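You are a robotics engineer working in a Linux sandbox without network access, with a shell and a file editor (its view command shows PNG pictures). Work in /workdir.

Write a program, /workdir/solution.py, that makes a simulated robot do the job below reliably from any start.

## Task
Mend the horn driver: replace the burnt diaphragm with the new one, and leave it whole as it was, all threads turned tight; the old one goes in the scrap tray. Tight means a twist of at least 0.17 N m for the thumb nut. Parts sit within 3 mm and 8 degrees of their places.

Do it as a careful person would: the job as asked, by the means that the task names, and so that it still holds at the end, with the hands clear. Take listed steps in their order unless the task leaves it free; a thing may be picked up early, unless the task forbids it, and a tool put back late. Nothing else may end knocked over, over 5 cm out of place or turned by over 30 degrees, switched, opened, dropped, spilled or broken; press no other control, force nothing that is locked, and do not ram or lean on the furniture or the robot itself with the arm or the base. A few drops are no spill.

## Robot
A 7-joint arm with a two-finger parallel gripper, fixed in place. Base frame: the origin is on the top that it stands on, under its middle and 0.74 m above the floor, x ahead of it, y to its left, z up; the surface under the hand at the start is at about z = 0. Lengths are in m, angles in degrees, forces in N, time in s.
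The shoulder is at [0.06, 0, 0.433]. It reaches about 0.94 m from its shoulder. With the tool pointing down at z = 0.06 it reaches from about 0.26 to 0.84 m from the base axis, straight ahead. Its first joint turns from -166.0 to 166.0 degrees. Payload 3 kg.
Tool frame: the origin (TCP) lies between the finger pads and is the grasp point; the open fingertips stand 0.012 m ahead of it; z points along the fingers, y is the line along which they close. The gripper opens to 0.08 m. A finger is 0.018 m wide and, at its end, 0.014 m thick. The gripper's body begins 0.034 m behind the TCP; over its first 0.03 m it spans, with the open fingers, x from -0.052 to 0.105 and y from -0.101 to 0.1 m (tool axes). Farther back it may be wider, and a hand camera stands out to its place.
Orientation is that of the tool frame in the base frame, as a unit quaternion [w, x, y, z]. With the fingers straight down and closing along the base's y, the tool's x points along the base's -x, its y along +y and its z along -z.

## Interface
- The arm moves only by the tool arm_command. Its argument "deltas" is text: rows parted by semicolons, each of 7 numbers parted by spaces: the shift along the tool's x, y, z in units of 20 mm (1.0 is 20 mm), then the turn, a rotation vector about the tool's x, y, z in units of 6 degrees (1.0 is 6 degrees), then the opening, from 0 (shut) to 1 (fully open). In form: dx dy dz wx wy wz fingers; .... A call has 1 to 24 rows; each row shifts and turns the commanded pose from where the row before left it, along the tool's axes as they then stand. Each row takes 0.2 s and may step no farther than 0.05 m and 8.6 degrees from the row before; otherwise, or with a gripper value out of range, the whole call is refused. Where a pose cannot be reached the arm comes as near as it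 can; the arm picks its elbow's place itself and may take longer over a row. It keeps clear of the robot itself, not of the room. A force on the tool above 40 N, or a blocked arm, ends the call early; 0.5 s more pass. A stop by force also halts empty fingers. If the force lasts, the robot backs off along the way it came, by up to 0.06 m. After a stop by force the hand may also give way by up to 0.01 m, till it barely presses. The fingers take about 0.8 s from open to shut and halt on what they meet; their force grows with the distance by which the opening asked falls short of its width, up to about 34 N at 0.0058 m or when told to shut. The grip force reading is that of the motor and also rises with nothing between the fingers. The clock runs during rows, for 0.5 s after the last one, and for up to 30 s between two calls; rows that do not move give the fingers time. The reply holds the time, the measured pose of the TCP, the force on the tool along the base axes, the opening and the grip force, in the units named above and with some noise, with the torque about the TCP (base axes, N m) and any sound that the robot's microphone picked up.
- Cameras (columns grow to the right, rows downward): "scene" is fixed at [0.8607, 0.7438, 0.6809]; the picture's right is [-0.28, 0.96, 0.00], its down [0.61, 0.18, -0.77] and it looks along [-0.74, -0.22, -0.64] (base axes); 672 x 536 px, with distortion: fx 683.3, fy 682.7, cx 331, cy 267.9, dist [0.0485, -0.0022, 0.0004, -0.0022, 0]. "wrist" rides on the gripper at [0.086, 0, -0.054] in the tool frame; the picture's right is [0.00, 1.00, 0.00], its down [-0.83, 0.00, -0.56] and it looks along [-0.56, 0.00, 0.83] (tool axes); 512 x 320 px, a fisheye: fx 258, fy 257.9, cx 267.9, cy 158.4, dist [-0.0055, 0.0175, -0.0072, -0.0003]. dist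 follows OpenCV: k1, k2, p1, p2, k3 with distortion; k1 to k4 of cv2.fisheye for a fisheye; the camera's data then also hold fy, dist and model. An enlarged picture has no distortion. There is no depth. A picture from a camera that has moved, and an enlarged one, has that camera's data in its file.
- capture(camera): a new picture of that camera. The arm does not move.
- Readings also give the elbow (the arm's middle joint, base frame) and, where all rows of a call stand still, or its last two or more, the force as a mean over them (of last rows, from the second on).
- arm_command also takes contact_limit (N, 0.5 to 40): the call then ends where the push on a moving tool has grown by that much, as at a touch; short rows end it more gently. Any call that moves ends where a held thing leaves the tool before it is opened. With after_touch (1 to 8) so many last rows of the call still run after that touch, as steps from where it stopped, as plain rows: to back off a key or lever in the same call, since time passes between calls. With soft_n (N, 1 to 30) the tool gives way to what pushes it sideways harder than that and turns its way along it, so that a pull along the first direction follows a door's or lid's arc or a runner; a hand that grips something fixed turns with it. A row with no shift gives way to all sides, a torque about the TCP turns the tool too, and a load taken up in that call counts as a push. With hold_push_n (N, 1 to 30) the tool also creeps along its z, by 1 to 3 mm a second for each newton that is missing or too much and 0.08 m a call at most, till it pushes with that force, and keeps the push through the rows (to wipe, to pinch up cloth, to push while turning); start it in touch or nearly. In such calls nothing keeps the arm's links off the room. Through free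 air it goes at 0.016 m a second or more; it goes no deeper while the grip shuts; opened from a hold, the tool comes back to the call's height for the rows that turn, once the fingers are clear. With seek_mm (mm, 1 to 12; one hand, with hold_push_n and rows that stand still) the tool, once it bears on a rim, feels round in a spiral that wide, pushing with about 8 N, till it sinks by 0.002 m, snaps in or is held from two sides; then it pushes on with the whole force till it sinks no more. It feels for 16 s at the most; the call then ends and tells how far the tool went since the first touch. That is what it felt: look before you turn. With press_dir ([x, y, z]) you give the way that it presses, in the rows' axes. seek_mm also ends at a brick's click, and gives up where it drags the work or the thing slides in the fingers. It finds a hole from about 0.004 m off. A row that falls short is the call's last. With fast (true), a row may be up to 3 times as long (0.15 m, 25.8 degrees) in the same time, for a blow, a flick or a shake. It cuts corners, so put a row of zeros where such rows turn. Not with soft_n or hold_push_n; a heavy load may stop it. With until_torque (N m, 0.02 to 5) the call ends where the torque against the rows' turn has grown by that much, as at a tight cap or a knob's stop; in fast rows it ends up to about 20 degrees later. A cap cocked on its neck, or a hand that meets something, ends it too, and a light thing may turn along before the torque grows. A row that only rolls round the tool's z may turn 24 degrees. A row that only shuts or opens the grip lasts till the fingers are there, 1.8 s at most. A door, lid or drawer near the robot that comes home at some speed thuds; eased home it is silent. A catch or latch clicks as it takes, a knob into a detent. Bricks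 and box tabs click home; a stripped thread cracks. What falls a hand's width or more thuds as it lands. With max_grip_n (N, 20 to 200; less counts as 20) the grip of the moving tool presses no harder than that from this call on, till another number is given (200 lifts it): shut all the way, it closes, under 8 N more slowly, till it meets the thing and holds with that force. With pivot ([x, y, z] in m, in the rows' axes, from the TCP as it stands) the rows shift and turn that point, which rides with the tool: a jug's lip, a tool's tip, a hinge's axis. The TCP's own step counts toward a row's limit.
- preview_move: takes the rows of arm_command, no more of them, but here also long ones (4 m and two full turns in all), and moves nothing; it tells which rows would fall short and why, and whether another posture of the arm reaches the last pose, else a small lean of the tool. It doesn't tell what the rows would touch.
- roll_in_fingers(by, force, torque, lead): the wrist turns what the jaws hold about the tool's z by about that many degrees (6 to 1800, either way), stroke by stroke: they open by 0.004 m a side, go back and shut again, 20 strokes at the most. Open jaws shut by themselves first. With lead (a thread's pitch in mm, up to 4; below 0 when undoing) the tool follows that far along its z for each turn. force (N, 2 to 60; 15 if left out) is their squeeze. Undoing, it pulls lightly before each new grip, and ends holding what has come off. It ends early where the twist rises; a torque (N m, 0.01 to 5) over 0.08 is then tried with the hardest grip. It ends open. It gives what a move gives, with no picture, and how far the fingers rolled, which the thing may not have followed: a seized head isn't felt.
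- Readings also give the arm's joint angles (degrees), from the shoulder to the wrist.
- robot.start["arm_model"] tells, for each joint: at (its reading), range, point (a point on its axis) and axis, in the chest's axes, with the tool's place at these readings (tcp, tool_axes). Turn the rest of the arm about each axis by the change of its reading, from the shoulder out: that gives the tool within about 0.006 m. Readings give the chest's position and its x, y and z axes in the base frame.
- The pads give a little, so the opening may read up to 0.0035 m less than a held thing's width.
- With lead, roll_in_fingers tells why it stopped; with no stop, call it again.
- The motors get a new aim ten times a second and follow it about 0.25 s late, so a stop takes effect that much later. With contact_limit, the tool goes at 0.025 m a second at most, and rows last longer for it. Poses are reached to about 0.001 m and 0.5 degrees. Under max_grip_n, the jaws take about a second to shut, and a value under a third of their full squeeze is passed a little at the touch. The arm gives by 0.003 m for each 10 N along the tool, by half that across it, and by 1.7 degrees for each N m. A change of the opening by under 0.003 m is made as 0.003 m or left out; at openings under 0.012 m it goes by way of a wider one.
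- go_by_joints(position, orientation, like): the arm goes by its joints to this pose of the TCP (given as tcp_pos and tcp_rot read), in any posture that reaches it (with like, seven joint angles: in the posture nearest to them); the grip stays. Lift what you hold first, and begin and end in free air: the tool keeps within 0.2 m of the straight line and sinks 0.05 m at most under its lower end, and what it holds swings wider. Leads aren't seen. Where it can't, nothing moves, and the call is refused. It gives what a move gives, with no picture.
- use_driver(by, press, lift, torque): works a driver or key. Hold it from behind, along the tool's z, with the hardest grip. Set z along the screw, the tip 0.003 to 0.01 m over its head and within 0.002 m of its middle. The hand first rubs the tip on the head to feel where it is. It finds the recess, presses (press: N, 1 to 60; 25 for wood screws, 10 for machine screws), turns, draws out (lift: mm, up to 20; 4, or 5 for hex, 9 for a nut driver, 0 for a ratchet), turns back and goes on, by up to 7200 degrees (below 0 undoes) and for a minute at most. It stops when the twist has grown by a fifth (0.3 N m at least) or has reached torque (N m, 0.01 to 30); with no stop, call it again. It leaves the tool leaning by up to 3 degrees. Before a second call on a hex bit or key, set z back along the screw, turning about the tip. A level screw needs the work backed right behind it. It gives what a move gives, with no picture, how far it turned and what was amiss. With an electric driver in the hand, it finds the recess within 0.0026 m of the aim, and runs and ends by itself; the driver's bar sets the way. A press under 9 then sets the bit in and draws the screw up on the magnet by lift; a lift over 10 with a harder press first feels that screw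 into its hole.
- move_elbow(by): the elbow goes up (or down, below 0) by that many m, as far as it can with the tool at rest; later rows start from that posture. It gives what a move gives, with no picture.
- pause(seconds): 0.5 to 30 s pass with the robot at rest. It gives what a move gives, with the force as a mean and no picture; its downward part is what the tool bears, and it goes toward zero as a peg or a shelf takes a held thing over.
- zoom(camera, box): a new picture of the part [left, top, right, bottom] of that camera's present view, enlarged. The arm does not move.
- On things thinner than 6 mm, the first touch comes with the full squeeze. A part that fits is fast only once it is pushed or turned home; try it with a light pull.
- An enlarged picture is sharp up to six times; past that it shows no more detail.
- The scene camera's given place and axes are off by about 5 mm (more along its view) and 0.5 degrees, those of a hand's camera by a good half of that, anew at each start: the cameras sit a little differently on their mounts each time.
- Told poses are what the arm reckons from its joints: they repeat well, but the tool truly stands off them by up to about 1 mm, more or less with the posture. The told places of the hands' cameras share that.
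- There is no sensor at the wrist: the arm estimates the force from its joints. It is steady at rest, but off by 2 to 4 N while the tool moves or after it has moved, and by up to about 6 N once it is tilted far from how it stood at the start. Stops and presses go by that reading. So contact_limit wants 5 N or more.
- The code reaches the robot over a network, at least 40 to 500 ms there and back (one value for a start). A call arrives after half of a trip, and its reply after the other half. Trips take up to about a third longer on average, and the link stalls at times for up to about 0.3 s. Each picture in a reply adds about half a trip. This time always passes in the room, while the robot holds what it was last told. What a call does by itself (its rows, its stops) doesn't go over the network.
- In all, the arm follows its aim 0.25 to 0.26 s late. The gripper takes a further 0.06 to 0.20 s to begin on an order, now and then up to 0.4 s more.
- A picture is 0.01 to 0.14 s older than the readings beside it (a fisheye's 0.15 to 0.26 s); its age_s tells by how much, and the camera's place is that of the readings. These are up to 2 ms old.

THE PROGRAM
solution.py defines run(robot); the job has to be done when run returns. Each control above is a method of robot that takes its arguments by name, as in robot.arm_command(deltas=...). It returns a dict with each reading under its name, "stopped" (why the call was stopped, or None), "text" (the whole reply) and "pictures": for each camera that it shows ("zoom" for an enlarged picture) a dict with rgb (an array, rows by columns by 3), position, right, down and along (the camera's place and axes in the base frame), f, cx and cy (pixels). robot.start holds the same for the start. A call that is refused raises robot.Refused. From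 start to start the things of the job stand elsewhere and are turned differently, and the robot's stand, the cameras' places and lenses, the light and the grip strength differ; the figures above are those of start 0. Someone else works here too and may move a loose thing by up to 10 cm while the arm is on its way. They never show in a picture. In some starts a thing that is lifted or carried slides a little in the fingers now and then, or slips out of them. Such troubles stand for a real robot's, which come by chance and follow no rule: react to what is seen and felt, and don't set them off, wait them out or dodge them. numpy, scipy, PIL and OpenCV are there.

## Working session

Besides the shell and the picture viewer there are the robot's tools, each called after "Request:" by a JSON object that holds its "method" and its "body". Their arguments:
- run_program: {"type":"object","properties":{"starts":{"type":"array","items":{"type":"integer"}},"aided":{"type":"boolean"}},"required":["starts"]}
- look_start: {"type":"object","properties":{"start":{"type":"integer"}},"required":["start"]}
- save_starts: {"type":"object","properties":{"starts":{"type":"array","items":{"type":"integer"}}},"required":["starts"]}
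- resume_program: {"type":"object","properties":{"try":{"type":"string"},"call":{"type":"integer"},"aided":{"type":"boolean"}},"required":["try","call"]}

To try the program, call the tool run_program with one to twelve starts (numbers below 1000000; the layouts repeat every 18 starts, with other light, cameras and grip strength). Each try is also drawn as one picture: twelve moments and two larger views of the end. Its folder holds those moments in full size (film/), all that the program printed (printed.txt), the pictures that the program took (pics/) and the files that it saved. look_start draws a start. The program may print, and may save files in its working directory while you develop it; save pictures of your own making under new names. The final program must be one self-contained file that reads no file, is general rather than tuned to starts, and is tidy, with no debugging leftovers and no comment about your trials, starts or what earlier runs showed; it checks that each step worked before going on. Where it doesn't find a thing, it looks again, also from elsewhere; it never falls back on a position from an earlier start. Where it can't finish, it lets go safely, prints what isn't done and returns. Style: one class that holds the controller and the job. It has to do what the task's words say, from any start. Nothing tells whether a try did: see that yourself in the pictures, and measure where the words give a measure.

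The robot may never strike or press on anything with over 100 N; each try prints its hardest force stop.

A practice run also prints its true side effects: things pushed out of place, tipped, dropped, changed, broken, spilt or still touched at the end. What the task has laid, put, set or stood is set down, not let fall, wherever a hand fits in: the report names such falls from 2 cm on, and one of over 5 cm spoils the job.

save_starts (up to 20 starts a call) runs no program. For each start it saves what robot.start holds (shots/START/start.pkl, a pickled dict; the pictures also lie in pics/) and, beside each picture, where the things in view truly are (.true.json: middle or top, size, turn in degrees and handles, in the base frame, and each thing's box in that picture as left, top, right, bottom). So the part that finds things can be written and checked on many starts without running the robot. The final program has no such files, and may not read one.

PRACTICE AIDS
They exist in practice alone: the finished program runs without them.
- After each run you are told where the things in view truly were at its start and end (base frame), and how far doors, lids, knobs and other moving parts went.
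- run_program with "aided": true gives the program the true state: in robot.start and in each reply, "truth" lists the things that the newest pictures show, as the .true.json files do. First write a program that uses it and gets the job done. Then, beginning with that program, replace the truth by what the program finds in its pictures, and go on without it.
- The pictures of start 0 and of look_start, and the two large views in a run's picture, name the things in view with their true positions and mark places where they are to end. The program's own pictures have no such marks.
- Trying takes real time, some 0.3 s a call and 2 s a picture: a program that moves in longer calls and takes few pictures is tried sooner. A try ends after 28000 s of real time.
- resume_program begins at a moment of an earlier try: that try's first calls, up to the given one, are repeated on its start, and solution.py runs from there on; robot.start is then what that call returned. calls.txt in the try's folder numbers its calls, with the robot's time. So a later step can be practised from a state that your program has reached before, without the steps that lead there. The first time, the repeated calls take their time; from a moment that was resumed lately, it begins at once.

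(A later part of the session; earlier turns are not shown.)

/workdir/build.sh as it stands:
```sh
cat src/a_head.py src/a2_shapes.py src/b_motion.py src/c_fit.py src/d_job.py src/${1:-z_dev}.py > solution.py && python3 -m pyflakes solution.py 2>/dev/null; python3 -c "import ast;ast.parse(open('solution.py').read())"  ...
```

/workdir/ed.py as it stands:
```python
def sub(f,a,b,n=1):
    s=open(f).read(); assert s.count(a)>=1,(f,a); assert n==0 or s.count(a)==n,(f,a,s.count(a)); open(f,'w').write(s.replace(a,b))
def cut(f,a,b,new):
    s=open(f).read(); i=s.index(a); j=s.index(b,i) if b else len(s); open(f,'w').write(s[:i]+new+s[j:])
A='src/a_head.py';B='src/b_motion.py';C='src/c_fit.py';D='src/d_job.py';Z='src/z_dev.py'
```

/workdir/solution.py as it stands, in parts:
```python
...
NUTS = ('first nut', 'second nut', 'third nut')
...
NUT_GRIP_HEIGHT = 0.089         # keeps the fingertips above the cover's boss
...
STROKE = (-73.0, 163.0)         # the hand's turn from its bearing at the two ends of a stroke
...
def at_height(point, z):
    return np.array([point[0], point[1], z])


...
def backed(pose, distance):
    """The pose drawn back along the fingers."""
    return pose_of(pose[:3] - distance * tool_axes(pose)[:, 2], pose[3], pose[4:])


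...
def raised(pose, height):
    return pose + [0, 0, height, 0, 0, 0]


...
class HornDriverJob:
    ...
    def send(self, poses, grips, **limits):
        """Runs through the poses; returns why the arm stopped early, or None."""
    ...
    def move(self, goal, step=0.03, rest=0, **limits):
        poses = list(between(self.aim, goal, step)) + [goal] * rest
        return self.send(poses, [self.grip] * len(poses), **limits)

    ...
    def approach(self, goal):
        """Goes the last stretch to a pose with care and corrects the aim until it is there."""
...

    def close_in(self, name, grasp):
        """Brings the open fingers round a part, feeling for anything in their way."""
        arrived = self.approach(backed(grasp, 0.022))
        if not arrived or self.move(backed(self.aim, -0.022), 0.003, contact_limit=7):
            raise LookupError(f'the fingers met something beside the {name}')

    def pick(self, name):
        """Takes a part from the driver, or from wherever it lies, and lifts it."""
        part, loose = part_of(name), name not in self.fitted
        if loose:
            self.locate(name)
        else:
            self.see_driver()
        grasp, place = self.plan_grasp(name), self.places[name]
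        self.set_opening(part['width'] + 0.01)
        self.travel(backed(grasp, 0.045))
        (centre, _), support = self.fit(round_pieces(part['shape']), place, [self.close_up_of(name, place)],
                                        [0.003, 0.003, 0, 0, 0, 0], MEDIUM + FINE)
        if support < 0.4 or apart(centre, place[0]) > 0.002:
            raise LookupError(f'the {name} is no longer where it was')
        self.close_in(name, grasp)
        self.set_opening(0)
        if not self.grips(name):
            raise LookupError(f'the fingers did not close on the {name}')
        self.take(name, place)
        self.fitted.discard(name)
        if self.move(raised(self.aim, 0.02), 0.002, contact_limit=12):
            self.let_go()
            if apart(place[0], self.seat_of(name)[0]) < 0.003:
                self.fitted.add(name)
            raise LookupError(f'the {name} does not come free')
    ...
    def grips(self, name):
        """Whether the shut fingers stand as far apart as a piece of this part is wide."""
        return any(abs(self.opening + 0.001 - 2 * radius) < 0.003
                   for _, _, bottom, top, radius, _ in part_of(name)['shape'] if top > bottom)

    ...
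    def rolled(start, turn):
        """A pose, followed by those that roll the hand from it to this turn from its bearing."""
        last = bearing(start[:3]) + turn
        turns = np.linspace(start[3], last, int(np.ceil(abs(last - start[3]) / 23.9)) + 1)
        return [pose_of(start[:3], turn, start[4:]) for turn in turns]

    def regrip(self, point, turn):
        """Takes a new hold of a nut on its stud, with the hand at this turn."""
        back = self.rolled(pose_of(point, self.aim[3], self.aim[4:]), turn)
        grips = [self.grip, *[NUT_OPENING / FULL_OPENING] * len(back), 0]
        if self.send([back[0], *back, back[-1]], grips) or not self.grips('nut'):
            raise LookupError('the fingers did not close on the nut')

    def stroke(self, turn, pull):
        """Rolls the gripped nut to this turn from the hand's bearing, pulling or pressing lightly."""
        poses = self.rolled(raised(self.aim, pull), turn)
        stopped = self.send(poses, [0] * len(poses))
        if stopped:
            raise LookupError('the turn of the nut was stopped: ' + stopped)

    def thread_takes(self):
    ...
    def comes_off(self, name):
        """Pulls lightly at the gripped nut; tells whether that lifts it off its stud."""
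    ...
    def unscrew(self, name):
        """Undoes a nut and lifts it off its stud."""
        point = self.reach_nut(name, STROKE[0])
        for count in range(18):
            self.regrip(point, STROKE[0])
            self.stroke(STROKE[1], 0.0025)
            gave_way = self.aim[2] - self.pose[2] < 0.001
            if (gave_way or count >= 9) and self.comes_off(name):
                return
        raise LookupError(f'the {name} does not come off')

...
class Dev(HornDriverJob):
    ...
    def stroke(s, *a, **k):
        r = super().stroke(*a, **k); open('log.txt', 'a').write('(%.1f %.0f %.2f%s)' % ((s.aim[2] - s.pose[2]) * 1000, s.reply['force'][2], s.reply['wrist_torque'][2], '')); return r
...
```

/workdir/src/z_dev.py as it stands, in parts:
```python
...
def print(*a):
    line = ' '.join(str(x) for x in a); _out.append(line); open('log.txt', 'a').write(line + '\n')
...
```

```bash
cd /workdir && python3 - <<'E'
from ed import *
sub(D,"""        self.close_in(name, grasp)
        return self.aim[:3].copy()
""","""        self.close_in(name, grasp)
        return at_height(self.aim, NUT_GRIP_HEIGHT)
""")
E
sh build.sh z_final && awk 'length>110' solution.py; cp solution.py sol_final2.py; rm -rf src_v7; cp -r src src_v7; tail -30 solution.py; grep -n "truth\|open(\|pickle" solution.py
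```

```text
1504 solution.py
        raise RuntimeError('a step failed again and again')

    def withdraw(self):
        """Lets go safely and lifts the hand clear."""
        with suppress(LookupError, self.robot.Refused):
            self.recover()
        with suppress(LookupError, self.robot.Refused):
            if self.held:
                self.put_straight_down()
        self.move(raised(self.aim, max(0.22 - self.aim[2], 0)))

    def run(self):
        steps = [('find the driver', self.survey)]
        steps += [(f'take off the {name}', self.put_aside, name) for name in (*NUTS, COVER)]
        steps += [(f'put the {BURNT} in the scrap tray', self.scrap_burnt)]
        steps += [(f'fit the {name}', self.put_on, name) for name in (NEW, COVER)]
        steps += [(f'screw on the {name}', self.tighten, name) for name in NUTS]
        steps += [(f'check the {name}', self.check_nut, name) for name in NUTS]
        try:
            while steps:
                self.attempt(*steps[0][1:])
                steps.pop(0)
            print('The driver is mended.')
        except Exception as trouble:
            print(f'Stopped: {trouble}. Not done: ' + ', '.join(step[0] for step in steps))
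        self.withdraw()


def run(robot):
    HornDriverJob(robot).run()
```

Request:
{"method": "run_program", "body": {"starts": [1008,1009,1010,1011,1012,1013,1014,1015,1016,1017,1018,1019]}}

```text
start 1008: the program ran to its end; ended at 1462 s after 787 calls; force stops 0; side effects: none; picture: runs/058_start1008/film.png
truly, at the start (base frame, m): new diaphragm middle [0.026, 0.519, 0.017], turned -152.0 degrees; driver cover middle [0.155, 0.552, 0.063], turned 45.0 degrees; thumb nut middle [0.123, 0.584, 0.073], turned 45.0 degrees; thumb nut middle [0.144, 0.507, 0.073], turned 45.0 degrees; thumb nut middle [0.2, 0.563, 0.073], turned 45.0 degrees; scrap top [0.354, 0.778, 0.004], turned 41.0 degrees; driver magnet middle [0.156, 0.552, 0.033], turned 45.0 degrees; cork rest middle [0.032, 0.47, 0.009], turned 44.0 degrees
truly, at the end (base frame, m): driver cover middle [0.156, 0.552, 0.063], turned 44.0 degrees; thumb nut middle [0.123, 0.584, 0.072], turned -131.0 degrees; thumb nut middle [0.144, 0.507, 0.072], turned -43.0 degrees; thumb nut middle [0.2, 0.563, 0.072], turned -118.0 degrees; burnt diaphragm middle [0.341, 0.78, 0.011], turned -48.0 degrees; scrap top [0.348, 0.778, 0.004], turned 41.0 degrees; driver magnet middle [0.156, 0.552, 0.033], turned 45.0 degrees; cork rest middle [0.032, 0.47, 0.009], turned 44.0 degrees; driver leaflet middle [0.013, 0.764, 0.133], turned 50.0 degrees; scrap tray middle [0.348, 0.778, 0.014], turned 41.0 degrees
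Setback: the cover slipped out of the fingers.
Setback: the cover is not to be seen.
Setback: the new diaphragm sits askew in the fingers.
The driver is mended.

start 1009: the program ran to its end; ended at 1288 s after 581 calls; force stops 0; side effects: none; picture: runs/058_start1009/film.png
truly, at the start (base frame, m): new diaphragm middle [0.228, 0.715, 0.007], turned -153.0 degrees; driver cover middle [0.281, 0.6, 0.063], turned -90.0 degrees; thumb nut middle [0.326, 0.6, 0.073], turned -90.0 degrees; thumb nut middle [0.257, 0.64, 0.073], turned -90.0 degrees; thumb nut middle [0.257, 0.56, 0.073], turned -90.0 degrees; scrap top [0.3, 0.3, 0.004], turned -94.0 degrees; scrap tray middle [0.3, 0.3, 0.014], turned -94.0 degrees; driver magnet middle [0.28, 0.6, 0.033], turned -90.0 degrees; driver leaflet middle [0.551, 0.644, 0.133], turned -105.0 degrees
truly, at the end (base frame, m): driver cover middle [0.281, 0.599, 0.063], turned -89.0 degrees; thumb nut middle [0.326, 0.6, 0.072], turned -124.0 degrees; thumb nut middle [0.256, 0.639, 0.072], turned 103.0 degrees; thumb nut middle [0.257, 0.559, 0.072], turned 176.0 degrees; burnt diaphragm middle [0.3, 0.299, 0.011], turned -69.0 degrees; scrap top [0.3, 0.3, 0.004], turned -94.0 degrees; driver magnet middle [0.28, 0.599, 0.033], turned -89.0 degrees; driver leaflet middle [0.551, 0.644, 0.133], turned -105.0 degrees; cork rest middle [0.27, 0.83, 0.009], turned -82.0 degrees; scrap tray middle [0.3, 0.3, 0.014], turned -94.0 degrees
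Setback: this hold on the new diaphragm does not suit its seat.
Setback: the third nut slipped out of the fingers.
Setback: the third nut sits askew in the fingers.
Setback: the third nut slipped out of the fingers.
The driver is mended.

start 1010: the program ran to its end; ended at 1100 s after 510 calls; force stops 0; side effects: none; picture: runs/058_start1010/film.png
truly, at the start (base frame, m): new diaphragm middle [0.044, -0.591, 0.007], turned 165.0 degrees; driver cover middle [0.17, -0.5, 0.063], turned 90.0 degrees; thumb nut middle [0.124, -0.5, 0.073], turned 90.0 degrees; thumb nut middle [0.193, -0.54, 0.073], turned 90.0 degrees; thumb nut middle [0.193, -0.46, 0.073], turned 90.0 degrees; scrap top [0.15, -0.2, 0.004], turned 86.0 degrees; driver leaflet middle [-0.161, -0.474, 0.133], turned 90.0 degrees; driver magnet middle [0.17, -0.5, 0.033], turned 90.0 degrees
truly, at the end (base frame, m): driver cover middle [0.169, -0.5, 0.063], turned 89.0 degrees; thumb nut middle [0.123, -0.499, 0.072], turned -3.0 degrees; thumb nut middle [0.192, -0.54, 0.072], turned -15.0 degrees; thumb nut middle [0.193, -0.46, 0.072], turned 1.0 degrees; burnt diaphragm middle [0.155, -0.196, 0.011], turned 62.0 degrees; scrap top [0.15, -0.2, 0.004], turned 86.0 degrees; driver magnet middle [0.169, -0.5, 0.033], turned 89.0 degrees; cork rest middle [0.18, -0.73, 0.009], turned 98.0 degrees; driver leaflet middle [-0.161, -0.474, 0.133], turned 90.0 degrees; scrap tray middle [0.15, -0.2, 0.014], turned 86.0 degrees
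The driver is mended.

start 1011: the program ran to its end; ended at 465 s after 249 calls; force stops 1, the hardest at 40 N; side effects: none; picture: runs/058_start1011/film.png
truly, at the start (base frame, m): new diaphragm middle [0.067, -0.777, 0.011], turned 39.0 degrees; driver cover middle [0.12, -0.5, 0.063], turned 90.0 degrees; thumb nut middle [0.074, -0.5, 0.073], turned 90.0 degrees; thumb nut middle [0.143, -0.54, 0.073], turned 90.0 degrees; thumb nut middle [0.143, -0.46, 0.073], turned 90.0 degrees; scrap top [0.1, -0.2, 0.004], turned 86.0 degrees; driver magnet middle [0.12, -0.5, 0.033], turned 90.0 degrees; scrap tray middle [0.1, -0.2, 0.014], turned 86.0 degrees; driver leaflet middle [-0.176, -0.483, 0.133], turned 97.0 degrees; cork rest middle [0.054, -0.713, 0.009], turned 78.0 degrees
truly, at the end (base frame, m): new diaphragm middle [0.067, -0.777, 0.011], turned 39.0 degrees; driver cover middle [0.118, -0.499, 0.063], turned 89.0 degrees; thumb nut middle [0.169, -0.652, 0.016], turned -65.0 degrees; thumb nut middle [0.135, -0.531, 0.077], turned -168.0 degrees; thumb nut middle [0.256, -0.415, 0.016], turned -65.0 degrees; scrap top [0.1, -0.2, 0.004], turned 86.0 degrees; driver magnet middle [0.12, -0.5, 0.033], turned 89.0 degrees; cork rest middle [0.054, -0.713, 0.009], turned 78.0 degrees; driver leaflet middle [-0.176, -0.483, 0.133], turned 97.0 degrees; scrap tray middle [0.1, -0.2, 0.014], turned 86.0 degrees
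Setback: the turn of the nut was stopped: stopped in row 8: the force on the tool passed its limit at 40 N (the readings are from after the stop); the commanded pose is now the measured one.
Setback: the fingers met something beside the third nut.
Setback: the fingers met something beside the third nut.
Setback: the fingers met something beside the third nut.
Setback: the fingers met something beside the third nut.
Setback: the fingers met something beside the third nut.
Setback: the fingers met something beside the third nut.
Setback: the fingers met something beside the third nut.
Setback: the fingers met something beside the third nut.
Setback: the fingers met something beside the third nut.
Stopped: a step failed again and again. Not done: take off the third nut, take off the cover, put the burnt diaphragm in the scrap tray, fit the new diaphragm, fit the cover, screw on the first nut, screw on the second nut, screw on the third nut, check the first nut, check the second nut, check the third nut

start 1012: the program ran to its end; ended at 1189 s after 566 calls; force stops 0; side effects: none; picture: runs/058_start1012/film.png
truly, at the start (base frame, m): new diaphragm middle [0.321, -0.637, 0.007], turned -81.0 degrees; driver cover middle [0.22, -0.4, 0.063], turned 90.0 degrees; thumb nut middle [0.174, -0.4, 0.073], turned 90.0 degrees; thumb nut middle [0.243, -0.44, 0.073], turned 90.0 degrees; thumb nut middle [0.243, -0.36, 0.073], turned 90.0 degrees; scrap top [0.2, -0.1, 0.004], turned 86.0 degrees; driver magnet middle [0.22, -0.4, 0.033], turned 90.0 degrees; cork rest middle [0.286, -0.562, 0.009], turned 72.0 degrees; driver leaflet middle [-0.088, -0.45, 0.133], turned 95.0 degrees
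truly, at the end (base frame, m): driver cover middle [0.217, -0.399, 0.063], turned 88.0 degrees; thumb nut middle [0.172, -0.398, 0.072], turned -11.0 degrees; thumb nut middle [0.24, -0.44, 0.072], turned 7.0 degrees; thumb nut middle [0.242, -0.36, 0.072], turned 162.0 degrees; burnt diaphragm middle [0.204, -0.091, 0.011], turned -116.0 degrees; scrap top [0.203, -0.095, 0.004], turned 86.0 degrees; driver magnet middle [0.218, -0.4, 0.033], turned 89.0 degrees; cork rest middle [0.286, -0.562, 0.009], turned 72.0 degrees; driver leaflet middle [-0.088, -0.45, 0.133], turned 95.0 degrees; scrap tray middle [0.203, -0.095, 0.014], turned 86.0 degrees
The driver is mended.

start 1013: the program ran to its end; ended at 1324 s after 518 calls; force stops 0; side effects: none; picture: runs/058_start1013/film.png
truly, at the start (base frame, m): new diaphragm middle [0.421, 0.581, 0.007], turned -163.0 degrees; driver cover middle [0.281, 0.6, 0.063], turned -90.0 degrees; thumb nut middle [0.326, 0.6, 0.073], turned -90.0 degrees; thumb nut middle [0.257, 0.64, 0.073], turned -90.0 degrees; thumb nut middle [0.257, 0.56, 0.073], turned -90.0 degrees; scrap top [0.3, 0.3, 0.004], turned -94.0 degrees; driver magnet middle [0.28, 0.6, 0.033], turned -90.0 degrees; scrap tray middle [0.3, 0.3, 0.014], turned -94.0 degrees
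truly, at the end (base frame, m): driver cover middle [0.281, 0.6, 0.063], turned -90.0 degrees; thumb nut middle [0.326, 0.6, 0.072], turned 173.0 degrees; thumb nut middle [0.257, 0.639, 0.072], turned -97.0 degrees; thumb nut middle [0.258, 0.56, 0.072], turned 171.0 degrees; burnt diaphragm middle [0.301, 0.3, 0.011], turned -69.0 degrees; scrap top [0.3, 0.3, 0.004], turned -94.0 degrees; driver magnet middle [0.28, 0.6, 0.033], turned -90.0 degrees; driver leaflet middle [0.594, 0.559, 0.133], turned -98.0 degrees; cork rest middle [0.27, 0.83, 0.009], turned -82.0 degrees; scrap tray middle [0.3, 0.3, 0.014], turned -94.0 degrees
The driver is mended.

start 1014: the program ran to its end; ended at 1092 s after 535 calls; force stops 0; side effects: none; picture: runs/058_start1014/film.png
truly, at the start (base frame, m): new diaphragm middle [0.794, 0.262, 0.007], turned -69.0 degrees; driver cover middle [0.65, 0.169, 0.063], turned 180.0 degrees; thumb nut middle [0.65, 0.124, 0.073], turned 180.0 degrees; thumb nut middle [0.69, 0.193, 0.073], turned 180.0 degrees; thumb nut middle [0.61, 0.193, 0.073], turned 180.0 degrees; scrap top [0.35, 0.15, 0.004], turned 176.0 degrees; scrap tray middle [0.35, 0.15, 0.014], turned 176.0 degrees
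truly, at the end (base frame, m): driver cover middle [0.649, 0.169, 0.063], turned 180.0 degrees; thumb nut middle [0.649, 0.122, 0.072], turned 66.0 degrees; thumb nut middle [0.689, 0.192, 0.072], turned 83.0 degrees; thumb nut middle [0.609, 0.191, 0.072], turned 76.0 degrees; burnt diaphragm middle [0.348, 0.15, 0.011], turned -152.0 degrees; scrap top [0.35, 0.15, 0.004], turned 176.0 degrees; driver magnet middle [0.649, 0.168, 0.033], turned -180.0 degrees; driver leaflet middle [0.699, -0.074, 0.133], turned 172.0 degrees; cork rest middle [0.877, 0.27, 0.009], turned -141.0 degrees; scrap tray middle [0.35, 0.15, 0.014], turned 176.0 degrees
Setback: the new diaphragm sits askew in the fingers.
The driver is mended.

start 1015: the program ran to its end; ended at 1383 s after 557 calls; force stops 0; side effects: none; picture: runs/058_start1015/film.png
truly, at the start (base frame, m): new diaphragm middle [0.24, 0.752, 0.007], turned -69.0 degrees; driver cover middle [0.281, 0.5, 0.063], turned -90.0 degrees; thumb nut middle [0.326, 0.5, 0.073], turned -90.0 degrees; thumb nut middle [0.257, 0.54, 0.073], turned -90.0 degrees; thumb nut middle [0.257, 0.46, 0.073], turned -90.0 degrees; scrap top [0.3, 0.2, 0.004], turned -94.0 degrees; driver magnet middle [0.28, 0.5, 0.033], turned -90.0 degrees; cork rest middle [0.208, 0.669, 0.009], turned -49.0 degrees; scrap tray middle [0.3, 0.2, 0.014], turned -94.0 degrees
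truly, at the end (base frame, m): driver cover middle [0.281, 0.501, 0.063], turned -91.0 degrees; thumb nut middle [0.325, 0.5, 0.072], turned 177.0 degrees; thumb nut middle [0.257, 0.541, 0.072], turned 175.0 degrees; thumb nut middle [0.256, 0.461, 0.072], turned -159.0 degrees; burnt diaphragm middle [0.3, 0.2, 0.011], turned -120.0 degrees; scrap top [0.3, 0.2, 0.004], turned -94.0 degrees; driver magnet middle [0.279, 0.5, 0.033], turned -91.0 degrees; driver leaflet middle [0.555, 0.511, 0.133], turned -106.0 degrees; cork rest middle [0.208, 0.669, 0.009], turned -49.0 degrees; scrap tray middle [0.3, 0.2, 0.014], turned -94.0 degrees
Setback: the second nut slipped out of the fingers.
Setback: the new diaphragm sits askew in the fingers.
The driver is mended.

start 1016: the program ran to its end; ended at 1383 s after 559 calls; force stops 0; side effects: none; picture: runs/058_start1016/film.png
truly, at the start (base frame, m): new diaphragm middle [0.552, 0.465, 0.007], turned 39.0 degrees; driver cover middle [0.41, 0.509, 0.063], turned -135.0 degrees; thumb nut middle [0.443, 0.477, 0.073], turned -135.0 degrees; thumb nut middle [0.422, 0.554, 0.073], turned -135.0 degrees; thumb nut middle [0.366, 0.497, 0.073], turned -135.0 degrees; scrap top [0.212, 0.283, 0.004], turned -139.0 degrees; driver leaflet middle [0.657, 0.331, 0.133], turned -141.0 degrees; driver magnet middle [0.41, 0.509, 0.033], turned -135.0 degrees; scrap tray middle [0.212, 0.283, 0.014], turned -139.0 degrees
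truly, at the end (base frame, m): driver cover middle [0.412, 0.507, 0.063], turned -135.0 degrees; thumb nut middle [0.443, 0.475, 0.072], turned 121.0 degrees; thumb nut middle [0.423, 0.552, 0.072], turned 126.0 degrees; thumb nut middle [0.366, 0.496, 0.072], turned 122.0 degrees; burnt diaphragm middle [0.21, 0.283, 0.011], turned -163.0 degrees; scrap top [0.212, 0.283, 0.004], turned -139.0 degrees; driver magnet middle [0.411, 0.508, 0.033], turned -135.0 degrees; driver leaflet middle [0.657, 0.331, 0.133], turned -141.0 degrees; cork rest middle [0.566, 0.679, 0.009], turned -127.0 degrees; scrap tray middle [0.212, 0.283, 0.014], turned -139.0 degrees
Setback: the new diaphragm sits askew in the fingers.
The driver is mended.

start 1017: the program ran to its end; ended at 1357 s after 610 calls; force stops 0; side effects: none; picture: runs/058_start1017/film.png
truly, at the start (base frame, m): new diaphragm middle [0.396, 0.216, 0.013], turned -78.0 degrees; driver cover middle [0.509, 0.269, 0.063], turned 45.0 degrees; thumb nut middle [0.477, 0.301, 0.073], turned 45.0 degrees; thumb nut middle [0.497, 0.224, 0.073], turned 45.0 degrees; thumb nut middle [0.554, 0.28, 0.073], turned 45.0 degrees; scrap top [0.707, 0.495, 0.004], turned 41.0 degrees; driver leaflet middle [0.294, 0.481, 0.133], turned 41.0 degrees; cork rest middle [0.328, 0.201, 0.009], turned 51.0 degrees; driver magnet middle [0.509, 0.269, 0.033], turned 45.0 degrees
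truly, at the end (base frame, m): driver cover middle [0.509, 0.269, 0.063], turned 44.0 degrees; thumb nut middle [0.478, 0.302, 0.072], turned 120.0 degrees; thumb nut middle [0.497, 0.224, 0.072], turned -73.0 degrees; thumb nut middle [0.554, 0.28, 0.072], turned -89.0 degrees; burnt diaphragm middle [0.699, 0.49, 0.011], turned 38.0 degrees; scrap top [0.707, 0.491, 0.004], turned 41.0 degrees; driver magnet middle [0.51, 0.268, 0.033], turned 44.0 degrees; cork rest middle [0.328, 0.201, 0.009], turned 51.0 degrees; scrap tray middle [0.707, 0.491, 0.014], turned 41.0 degrees; driver leaflet middle [0.294, 0.481, 0.133], turned 41.0 degrees
Setback: the new diaphragm sits askew in the fingers.
The driver is mended.

start 1018: the program ran to its end; ended at 1315 s after 548 calls; force stops 0; side effects: none; picture: runs/058_start1018/film.png
truly, at the start (base frame, m): new diaphragm middle [0.789, 0.062, 0.013], turned 176.0 degrees; driver cover middle [0.55, 0.119, 0.063], turned 180.0 degrees; thumb nut middle [0.55, 0.074, 0.073], turned 180.0 degrees; thumb nut middle [0.59, 0.143, 0.073], turned 180.0 degrees; thumb nut middle [0.51, 0.143, 0.073], turned 180.0 degrees; scrap top [0.25, 0.1, 0.004], turned 176.0 degrees; scrap tray middle [0.25, 0.1, 0.014], turned 176.0 degrees
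truly, at the end (base frame, m): driver cover middle [0.551, 0.118, 0.063], turned 179.0 degrees; thumb nut middle [0.55, 0.073, 0.072], turned 5.0 degrees; thumb nut middle [0.59, 0.141, 0.072], turned -180.0 degrees; thumb nut middle [0.511, 0.142, 0.072], turned 94.0 degrees; burnt diaphragm middle [0.256, 0.101, 0.011], turned 127.0 degrees; scrap top [0.25, 0.1, 0.004], turned 176.0 degrees; driver magnet middle [0.55, 0.119, 0.033], turned 179.0 degrees; driver leaflet middle [0.434, -0.144, 0.133], turned -170.0 degrees; cork rest middle [0.745, 0.023, 0.009], turned -157.0 degrees; scrap tray middle [0.25, 0.1, 0.014], turned 176.0 degrees
Setback: the new diaphragm sits askew in the fingers.
The driver is mended.

start 1019: the program ran to its end; ended at 1398 s after 532 calls; force stops 0; side effects: none; picture: runs/058_start1019/film.png
truly, at the start (base frame, m): new diaphragm middle [0.175, 0.749, 0.007], turned -156.0 degrees; driver cover middle [0.281, 0.5, 0.063], turned -90.0 degrees; thumb nut middle [0.326, 0.5, 0.073], turned -90.0 degrees; thumb nut middle [0.257, 0.54, 0.073], turned -90.0 degrees; thumb nut middle [0.257, 0.46, 0.073], turned -90.0 degrees; scrap top [0.3, 0.2, 0.004], turned -94.0 degrees; driver magnet middle [0.28, 0.5, 0.033], turned -90.0 degrees
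truly, at the end (base frame, m): driver cover middle [0.28, 0.499, 0.063], turned -91.0 degrees; thumb nut middle [0.326, 0.499, 0.072], turned -178.0 degrees; thumb nut middle [0.257, 0.539, 0.072], turned -98.0 degrees; thumb nut middle [0.257, 0.46, 0.072], turned 169.0 degrees; burnt diaphragm middle [0.296, 0.2, 0.011], turned -114.0 degrees; scrap top [0.3, 0.2, 0.004], turned -94.0 degrees; driver magnet middle [0.28, 0.499, 0.033], turned -90.0 degrees; driver leaflet middle [0.555, 0.517, 0.133], turned -99.0 degrees; cork rest middle [0.27, 0.73, 0.009], turned -82.0 degrees; scrap tray middle [0.3, 0.2, 0.014], turned -94.0 degrees
The driver is mended.
```

View /workdir/runs/058_start1011/film.png

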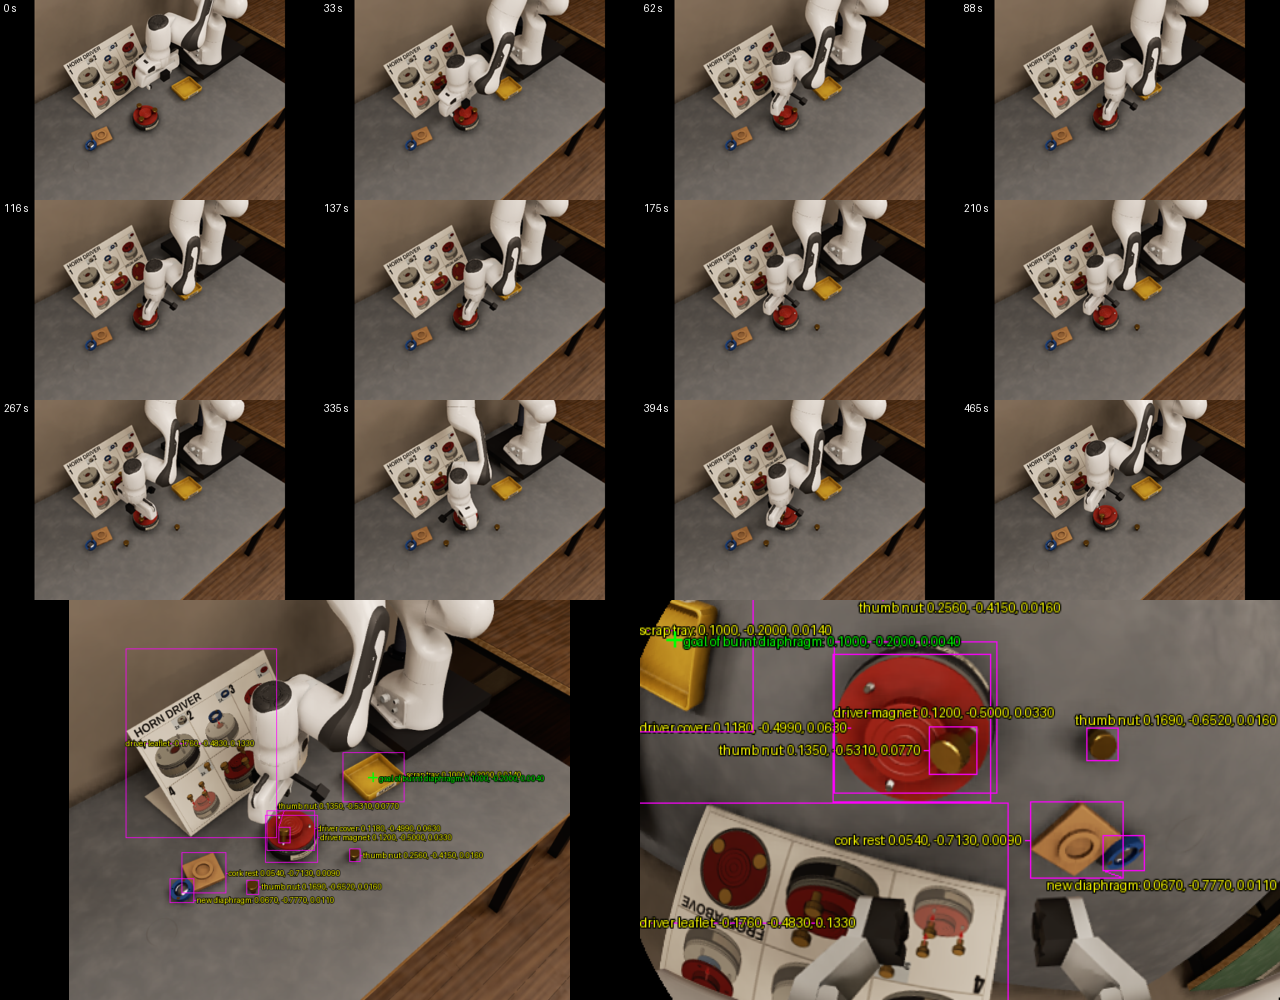

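```bash
cd /workdir && sed -n 120,185p runs/058_start1011/calls.txt | tr '\n' ';'; ls runs/058_start1011/pics | tail -30 | tr '\n' ' '; cat mkres.py
```

```text
120 266.7 s arm_command;121 269.7 s arm_command;122 269.8 s zoom;123 271.7 s arm_command;124 273.1 s arm_command;125 275.3 s arm_command;126 276.8 s arm_command;127 279.6 s arm_command;128 283.9 s arm_command;129 286.7 s arm_command;130 290.7 s arm_command;131 293.5 s arm_command;132 297.5 s arm_command;133 300.3 s arm_command;134 304.5 s arm_command;135 307.3 s arm_command;136 311.5 s arm_command;137 314.4 s arm_command;138 318.6 s arm_command;139 321.4 s arm_command;140 325.6 s arm_command;141 328.4 s arm_command;142 332.6 s arm_command;143 335.5 s arm_command;144 339.5 s arm_command;145 341.5 s arm_command;146 342.8 s arm_command;147 344.4 s arm_command;148 345.4 s arm_command;149 345.5 s preview_move;150 350.0 s arm_command;151 350.1 s zoom;152 351.9 s arm_command;153 353.3 s arm_command;154 354.3 s arm_command;155 355.4 s arm_command;156 356.8 s arm_command;157 358.0 s arm_command;158 359.6 s arm_command;159 360.8 s arm_command;160 360.9 s preview_move;161 362.6 s arm_command;162 362.7 s zoom;163 364.5 s arm_command;164 365.9 s arm_command;165 366.9 s arm_command;166 367.9 s arm_command;167 368.9 s arm_command;168 370.0 s arm_command;169 371.6 s arm_command;170 372.8 s arm_command;171 374.4 s arm_command;172 375.6 s arm_command;173 375.7 s preview_move;174 377.4 s arm_command;175 377.4 s zoom;176 379.3 s arm_command;177 380.7 s arm_command;178 381.7 s arm_command;179 382.7 s arm_command;180 384.2 s arm_command;181 385.4 s arm_command;182 387.0 s arm_command;183 388.4 s arm_command;184 388.6 s preview_move;185 390.2 s arm_command;082_zoom.json 082_zoom.png 094_zoom.json 094_zoom.png 100_zoom.json 100_zoom.png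 132_zoom.json 132_zoom.png 144_zoom.json 144_zoom.png 150_zoom.json 150_zoom.png 183_zoom.json 183_zoom.png 195_zoom.json 195_zoom.png 209_zoom.json 209_zoom.png 220_zoom.json 220_zoom.png 231_zoom.json 231_zoom.png 245_zoom.json 245_zoom.png 258_zoom.json 258_zoom.png 270_zoom.json 270_zoom.png 280_zoom.json 280_zoom.png import sys
run,n,body=sys.argv[1:4]
s=open('src/z_dev.py').read().split('def run(robot):')[0]
s+='''
def run(robot):
    import glob, json
    from PIL import Image
    P = Proxy(robot); rep = P.capture(camera='wrist'); P.start = dict(P.pause(seconds=0.5), pictures=rep['pictures'], arm_model=pickle.load(open('/workdir/shots/0/start.pkl', 'rb'))['arm_model'])
    job = Dev(P); st = pickle.load(open('/workdir/runs/%s/state_%s.pkl', 'rb')); aim = job.pose.copy()
    job.__dict__.update(st); job.read(P.start); job.aim = aim
    idx = [(f, json.load(open(f))) for f in sorted(glob.glob('/workdir/runs/%s/pics/*.json')) if 'true' not in f]
    for v in job.table_views:
        f = min(idx, key=lambda t: np.abs(np.array(t[1]['position']) - v['position']).sum() + abs(t[1]['f'] - v['f']) + np.abs(np.array(t[1]['along']) - v['along']).sum() + abs(t[1]['age_s'] - v['age_s']))[0]
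        v['rgb'] = np.array(Image.open(f[:-4] + 'png').convert('RGB')); v['image'] = v['rgb'].astype(np.float32) / 255 / st['balance']['scene' if v['tool'] is None else 'wrist'][0].astype(np.float32); v['hsv'] = cv2.cvtColor(v['image'], cv2.COLOR_RGB2HSV)
    job.sup = 0
    try:
%s
    except Exception: print(traceback.format_exc())
    _print('\\n'.join(l[:170] for l in _out if 'elbow' not in l)[-3500:])
''' % (run,n,run,'\n'.join('        '+l for l in body.split(';;')))
open('src/z_res.py','w').write(s)
```

```bash
cd /workdir && cat > src/z_probe.py <<'E'


def run(robot):
    print(robot.start['text'])
    r = robot.pause(seconds=0.5); print(r['text'])
    robot.zoom(camera='wrist', box=[200, 190, 340, 300])
    robot.capture(camera='scene')
E
sh build.sh z_probe
```

```text
1507 solution.py
```

Request:
{"method": "resume_program", "body": {"try": "058_start1011", "call": 144, "aided": true}}

```text
start 1011: the program ran to its end; ended at 341 s after 3 calls; force stops 0; side effects: hd nut1 is still touched; picture: runs/059_start1011/film.png
truly, at the start (base frame, m): new diaphragm middle [0.067, -0.777, 0.011], turned 39.0 degrees; driver cover middle [0.12, -0.5, 0.063], turned 90.0 degrees; thumb nut middle [0.074, -0.5, 0.073], turned 90.0 degrees; thumb nut middle [0.143, -0.54, 0.073], turned 90.0 degrees; thumb nut middle [0.143, -0.46, 0.073], turned 90.0 degrees; scrap top [0.1, -0.2, 0.004], turned 86.0 degrees; driver magnet middle [0.12, -0.5, 0.033], turned 90.0 degrees; scrap tray middle [0.1, -0.2, 0.014], turned 86.0 degrees; driver leaflet middle [-0.176, -0.483, 0.133], turned 97.0 degrees; cork rest middle [0.054, -0.713, 0.009], turned 78.0 degrees
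truly, at the end (base frame, m): new diaphragm middle [0.067, -0.777, 0.011], turned 39.0 degrees; driver cover middle [0.12, -0.5, 0.063], turned 91.0 degrees; thumb nut middle [0.169, -0.652, 0.016], turned -65.0 degrees; thumb nut middle [0.144, -0.539, 0.078], turned 59.0 degrees; thumb nut middle [0.256, -0.415, 0.016], turned -65.0 degrees; scrap top [0.1, -0.2, 0.004], turned 86.0 degrees; driver magnet middle [0.121, -0.5, 0.033], turned 91.0 degrees; cork rest middle [0.054, -0.713, 0.009], turned 78.0 degrees; driver leaflet middle [-0.176, -0.483, 0.133], turned 97.0 degrees; scrap tray middle [0.1, -0.2, 0.014], turned 86.0 degrees
time_s: 339.5
tcp_pos: [0.1442, -0.5393, 0.0884]
tcp_rot: [0.001, 0.975, 0.224, 0.002]
force: [1.0, -0.7, 0.7]
wrist_torque: [0.14, -0.01, -0.14]
opening: 0.0246
grip_force: 31.6
joint angles: [-83.0, 37.5, 1.5, 124.1, -2.0, 18.3, 74.2]
elbow: [0.0939, -0.2559, 0.633]
joints allow a turn about the tool's z of: [90.0, -320.0]
chest position: [-0.0, -0.0, 0.4328]
chest axes: [[1.0, 0.0, 0.0], [0.0, 1.0, 0.0], [0.0, 0.0, 1.0]]
time_s: 340.6
tcp_pos: [0.1442, -0.5393, 0.0884]
tcp_rot: [0.001, 0.975, 0.224, 0.002]
force: [1.1, -0.9, 0.8]
mean force: [1.1, -0.87, 0.79]
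wrist_torque: [0.13, 0.0, -0.11]
opening: 0.0246
grip_force: 32.0
joint angles: [-83.0, 37.5, 1.5, 124.1, -2.0, 18.3, 74.2]
elbow: [0.0939, -0.2559, 0.633]
chest position: [-0.0, -0.0, 0.4328]
chest axes: [[1.0, 0.0, 0.0], [0.0, 1.0, 0.0], [0.0, 0.0, 1.0]]
```

Request:
{"method": "resume_program", "body": {"try": "058_start1011", "call": 145, "aided": true}}

```text
start 1011: the program ran to its end; ended at 343 s after 3 calls; force stops 1, the hardest at 40 N; side effects: hd nut1 is still touched; picture: runs/060_start1011/film.png
truly, at the start (base frame, m): new diaphragm middle [0.067, -0.777, 0.011], turned 39.0 degrees; driver cover middle [0.12, -0.5, 0.063], turned 90.0 degrees; thumb nut middle [0.074, -0.5, 0.073], turned 90.0 degrees; thumb nut middle [0.143, -0.54, 0.073], turned 90.0 degrees; thumb nut middle [0.143, -0.46, 0.073], turned 90.0 degrees; scrap top [0.1, -0.2, 0.004], turned 86.0 degrees; driver magnet middle [0.12, -0.5, 0.033], turned 90.0 degrees; scrap tray middle [0.1, -0.2, 0.014], turned 86.0 degrees; driver leaflet middle [-0.176, -0.483, 0.133], turned 97.0 degrees; cork rest middle [0.054, -0.713, 0.009], turned 78.0 degrees
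truly, at the end (base frame, m): new diaphragm middle [0.067, -0.777, 0.011], turned 39.0 degrees; driver cover middle [0.118, -0.499, 0.063], turned 89.0 degrees; thumb nut middle [0.169, -0.652, 0.016], turned -65.0 degrees; thumb nut middle [0.142, -0.538, 0.081], turned 178.0 degrees; thumb nut middle [0.256, -0.415, 0.016], turned -65.0 degrees; scrap top [0.1, -0.2, 0.004], turned 86.0 degrees; driver magnet middle [0.12, -0.5, 0.033], turned 89.0 degrees; cork rest middle [0.054, -0.713, 0.009], turned 78.0 degrees; driver leaflet middle [-0.176, -0.483, 0.133], turned 97.0 degrees; scrap tray middle [0.1, -0.2, 0.014], turned 86.0 degrees
time_s: 341.5
tcp_pos: [0.1444, -0.54, 0.0916]
tcp_rot: [0.0, 0.317, 0.948, 0.0]
force: [2.0, -0.8, 1.9]
wrist_torque: [0.06, -0.04, -0.04]
opening: 0.0242
grip_force: 31.6
joint angles: [-106.5, 40.6, 21.6, 122.0, -36.3, 23.8, -18.9]
elbow: [0.0139, -0.2619, 0.623]
joints allow a turn about the tool's z of: [200.0, -210.0]
chest position: [-0.0, -0.0, 0.4328]
chest axes: [[1.0, 0.0, 0.0], [0.0, 1.0, 0.0], [0.0, 0.0, 1.0]]
stops so far: 1, the hardest at 40 N
stopped in row 8: the force on the tool passed its limit at 40 N (the readings are from after the stop); the commanded pose is now the measured one
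time_s: 342.6
tcp_pos: [0.1443, -0.5399, 0.0916]
tcp_rot: [0.001, 0.319, 0.948, 0.0]
force: [2.3, -1.1, 2.2]
mean force: [2.2, -0.97, 2.12]
wrist_torque: [0.06, -0.04, -0.03]
opening: 0.0242
grip_force: 32.2
joint angles: [-106.5, 40.6, 21.5, 122.0, -36.2, 23.7, -18.8]
elbow: [0.014, -0.2611, 0.623]
chest position: [-0.0, -0.0, 0.4328]
chest axes: [[1.0, 0.0, 0.0], [0.0, 1.0, 0.0], [0.0, 0.0, 1.0]]
stops so far: 1, the hardest at 40 N
```

Request:
{"method": "resume_program", "body": {"try": "058_start1011", "call": 143, "aided": true}}

```text
start 1011: the program ran to its end; ended at 337 s after 3 calls; force stops 0; side effects: hd nut1 is still touched; picture: runs/061_start1011/film.png
truly, at the start (base frame, m): new diaphragm middle [0.067, -0.777, 0.011], turned 39.0 degrees; driver cover middle [0.12, -0.5, 0.063], turned 90.0 degrees; thumb nut middle [0.074, -0.5, 0.073], turned 90.0 degrees; thumb nut middle [0.143, -0.54, 0.073], turned 90.0 degrees; thumb nut middle [0.143, -0.46, 0.073], turned 90.0 degrees; scrap top [0.1, -0.2, 0.004], turned 86.0 degrees; driver magnet middle [0.12, -0.5, 0.033], turned 90.0 degrees; scrap tray middle [0.1, -0.2, 0.014], turned 86.0 degrees; driver leaflet middle [-0.176, -0.483, 0.133], turned 97.0 degrees; cork rest middle [0.054, -0.713, 0.009], turned 78.0 degrees
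truly, at the end (base frame, m): new diaphragm middle [0.067, -0.777, 0.011], turned 39.0 degrees; driver cover middle [0.12, -0.5, 0.063], turned 91.0 degrees; thumb nut middle [0.169, -0.652, 0.016], turned -65.0 degrees; thumb nut middle [0.144, -0.539, 0.078], turned 58.0 degrees; thumb nut middle [0.256, -0.415, 0.016], turned -65.0 degrees; scrap top [0.1, -0.2, 0.004], turned 86.0 degrees; driver magnet middle [0.121, -0.5, 0.033], turned 91.0 degrees; cork rest middle [0.054, -0.713, 0.009], turned 78.0 degrees; driver leaflet middle [-0.176, -0.483, 0.133], turned 97.0 degrees; scrap tray middle [0.1, -0.2, 0.014], turned 86.0 degrees
time_s: 335.5
tcp_pos: [0.1448, -0.5381, 0.0889]
tcp_rot: [-0.001, -0.657, 0.754, 0.0]
force: [1.3, 1.2, -4.5]
wrist_torque: [0.23, -0.17, 0.2]
opening: 0.025
grip_force: 31.6
joint angles: [-124.6, 48.9, 39.0, 119.5, -59.3, 33.5, -124.2]
elbow: [-0.0561, -0.2599, 0.592]
joints allow a turn about the tool's z of: [320.0, -90.0]
chest position: [-0.0, -0.0, 0.4328]
chest axes: [[1.0, 0.0, -0.0001], [0.0, 1.0, 0.0001], [0.0001, -0.0001, 1.0]]
time_s: 336.6
tcp_pos: [0.1448, -0.5382, 0.0889]
tcp_rot: [0.0, -0.657, 0.754, -0.001]
force: [2.5, 0.5, -5.2]
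mean force: [2.67, 0.35, -4.95]
wrist_torque: [0.23, -0.22, 0.03]
opening: 0.025
grip_force: 32.2
joint angles: [-124.6, 48.9, 39.0, 119.5, -59.2, 33.4, -124.3]
elbow: [-0.0561, -0.2599, 0.592]
chest position: [-0.0, -0.0, 0.4328]
chest axes: [[1.0, 0.0, 0.0], [0.0, 1.0, 0.0001], [0.0, -0.0001, 1.0]]
```

```bash
cd /workdir && python3 - <<'E'
from ed import *
sub(D,"""    def close_in(self, name, grasp):
        \"\"\"Brings the open fingers round a part, feeling for anything in their way.\"\"\"
        arrived = self.approach(backed(grasp, 0.022))
        if not arrived or self.move(backed(self.aim, -0.022), 0.003, contact_limit=7):
            raise LookupError(f'the fingers met something beside the {name}')
""","""    def close_in(self, name, grasp):
        \"\"\"Brings the open fingers round a part, feeling for anything in their way.\"\"\"
        arrived = self.approach(backed(grasp, 0.022))
        if not arrived or self.move(backed(self.aim, -0.022), 0.003, contact_limit=7):
            self.doubt(name)
            raise LookupError(f'the fingers met something beside the {name}')

    def doubt(self, name):
        \"\"\"A nut that the fingers missed may have left its stud, so it is looked for as a loose part.\"\"\"
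        if name in NUTS:
            self.fitted.discard(name)
""")
sub(D,"""    def regrip(self, point, turn):""","""    def regrip(self, name, point, turn):""")
sub(D,"""or not self.grips('nut'):
            raise LookupError('the fingers did not close on the nut')
""","""or not self.grips(name):
            self.doubt(name)
            raise LookupError(f'the fingers did not close on the {name}')
""")
sub(D,"self.regrip(point,","self.regrip(name, point,",0)
sub(D,"""        \"\"\"Rolls the gripped nut to this turn from the hand's bearing, pulling or pressing lightly.\"\"\"
        poses = self.rolled(raised(self.aim, pull), turn)
        stopped = self.send(poses, [0] * len(poses))
        if stopped:
            raise LookupError('the turn of the nut was stopped: ' + stopped)
""","""        \"\"\"Rolls the gripped nut to this turn, pulling or pressing lightly; tells if it was stopped.\"\"\"
        poses = self.rolled(raised(self.aim, pull), turn)
        return self.send(poses, [0] * len(poses))
""")
sub(D,"""            self.stroke(STROKE[1], 0.0025)
            gave_way = self.aim[2] - self.pose[2] < 0.001
            if (gave_way or count >= 9) and self.comes_off(name):
""","""            stopped = self.stroke(STROKE[1], 0.0025)
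            gave_way = self.aim[2] - self.pose[2] < 0.001
            if (stopped or gave_way or count >= 9) and self.comes_off(name):
""")
E
sh build.sh z_final && awk 'length>110' solution.py; sh build.sh z_dev
```

```text
1509 solution.py
1610 solution.py
```

Request:
{"method": "run_program", "body": {"starts": [1011], "aided": true}}

```text
start 1011: the program ran to its end; ended at 1175 s after 548 calls; force stops 0; side effects: none; picture: runs/062_start1011/film.png
truly, at the start (base frame, m): new diaphragm middle [0.067, -0.777, 0.011], turned 39.0 degrees; driver cover middle [0.12, -0.5, 0.063], turned 90.0 degrees; thumb nut middle [0.074, -0.5, 0.073], turned 90.0 degrees; thumb nut middle [0.143, -0.54, 0.073], turned 90.0 degrees; thumb nut middle [0.143, -0.46, 0.073], turned 90.0 degrees; scrap top [0.1, -0.2, 0.004], turned 86.0 degrees; driver magnet middle [0.12, -0.5, 0.033], turned 90.0 degrees; scrap tray middle [0.1, -0.2, 0.014], turned 86.0 degrees; driver leaflet middle [-0.176, -0.483, 0.133], turned 97.0 degrees; cork rest middle [0.054, -0.713, 0.009], turned 78.0 degrees
truly, at the end (base frame, m): driver cover middle [0.12, -0.499, 0.063], turned 89.0 degrees; thumb nut middle [0.074, -0.499, 0.072], turned -4.0 degrees; thumb nut middle [0.143, -0.539, 0.072], turned -1.0 degrees; thumb nut middle [0.143, -0.459, 0.072], turned -7.0 degrees; burnt diaphragm middle [0.099, -0.215, 0.011], turned -179.0 degrees; scrap top [0.1, -0.2, 0.004], turned 86.0 degrees; driver magnet middle [0.12, -0.499, 0.033], turned 90.0 degrees; cork rest middle [0.054, -0.713, 0.009], turned 78.0 degrees; driver leaflet middle [-0.176, -0.483, 0.133], turned 97.0 degrees; scrap tray middle [0.1, -0.2, 0.014], turned 86.0 degrees
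Setback: the new diaphragm sits askew in the fingers.
The driver is mended.
```

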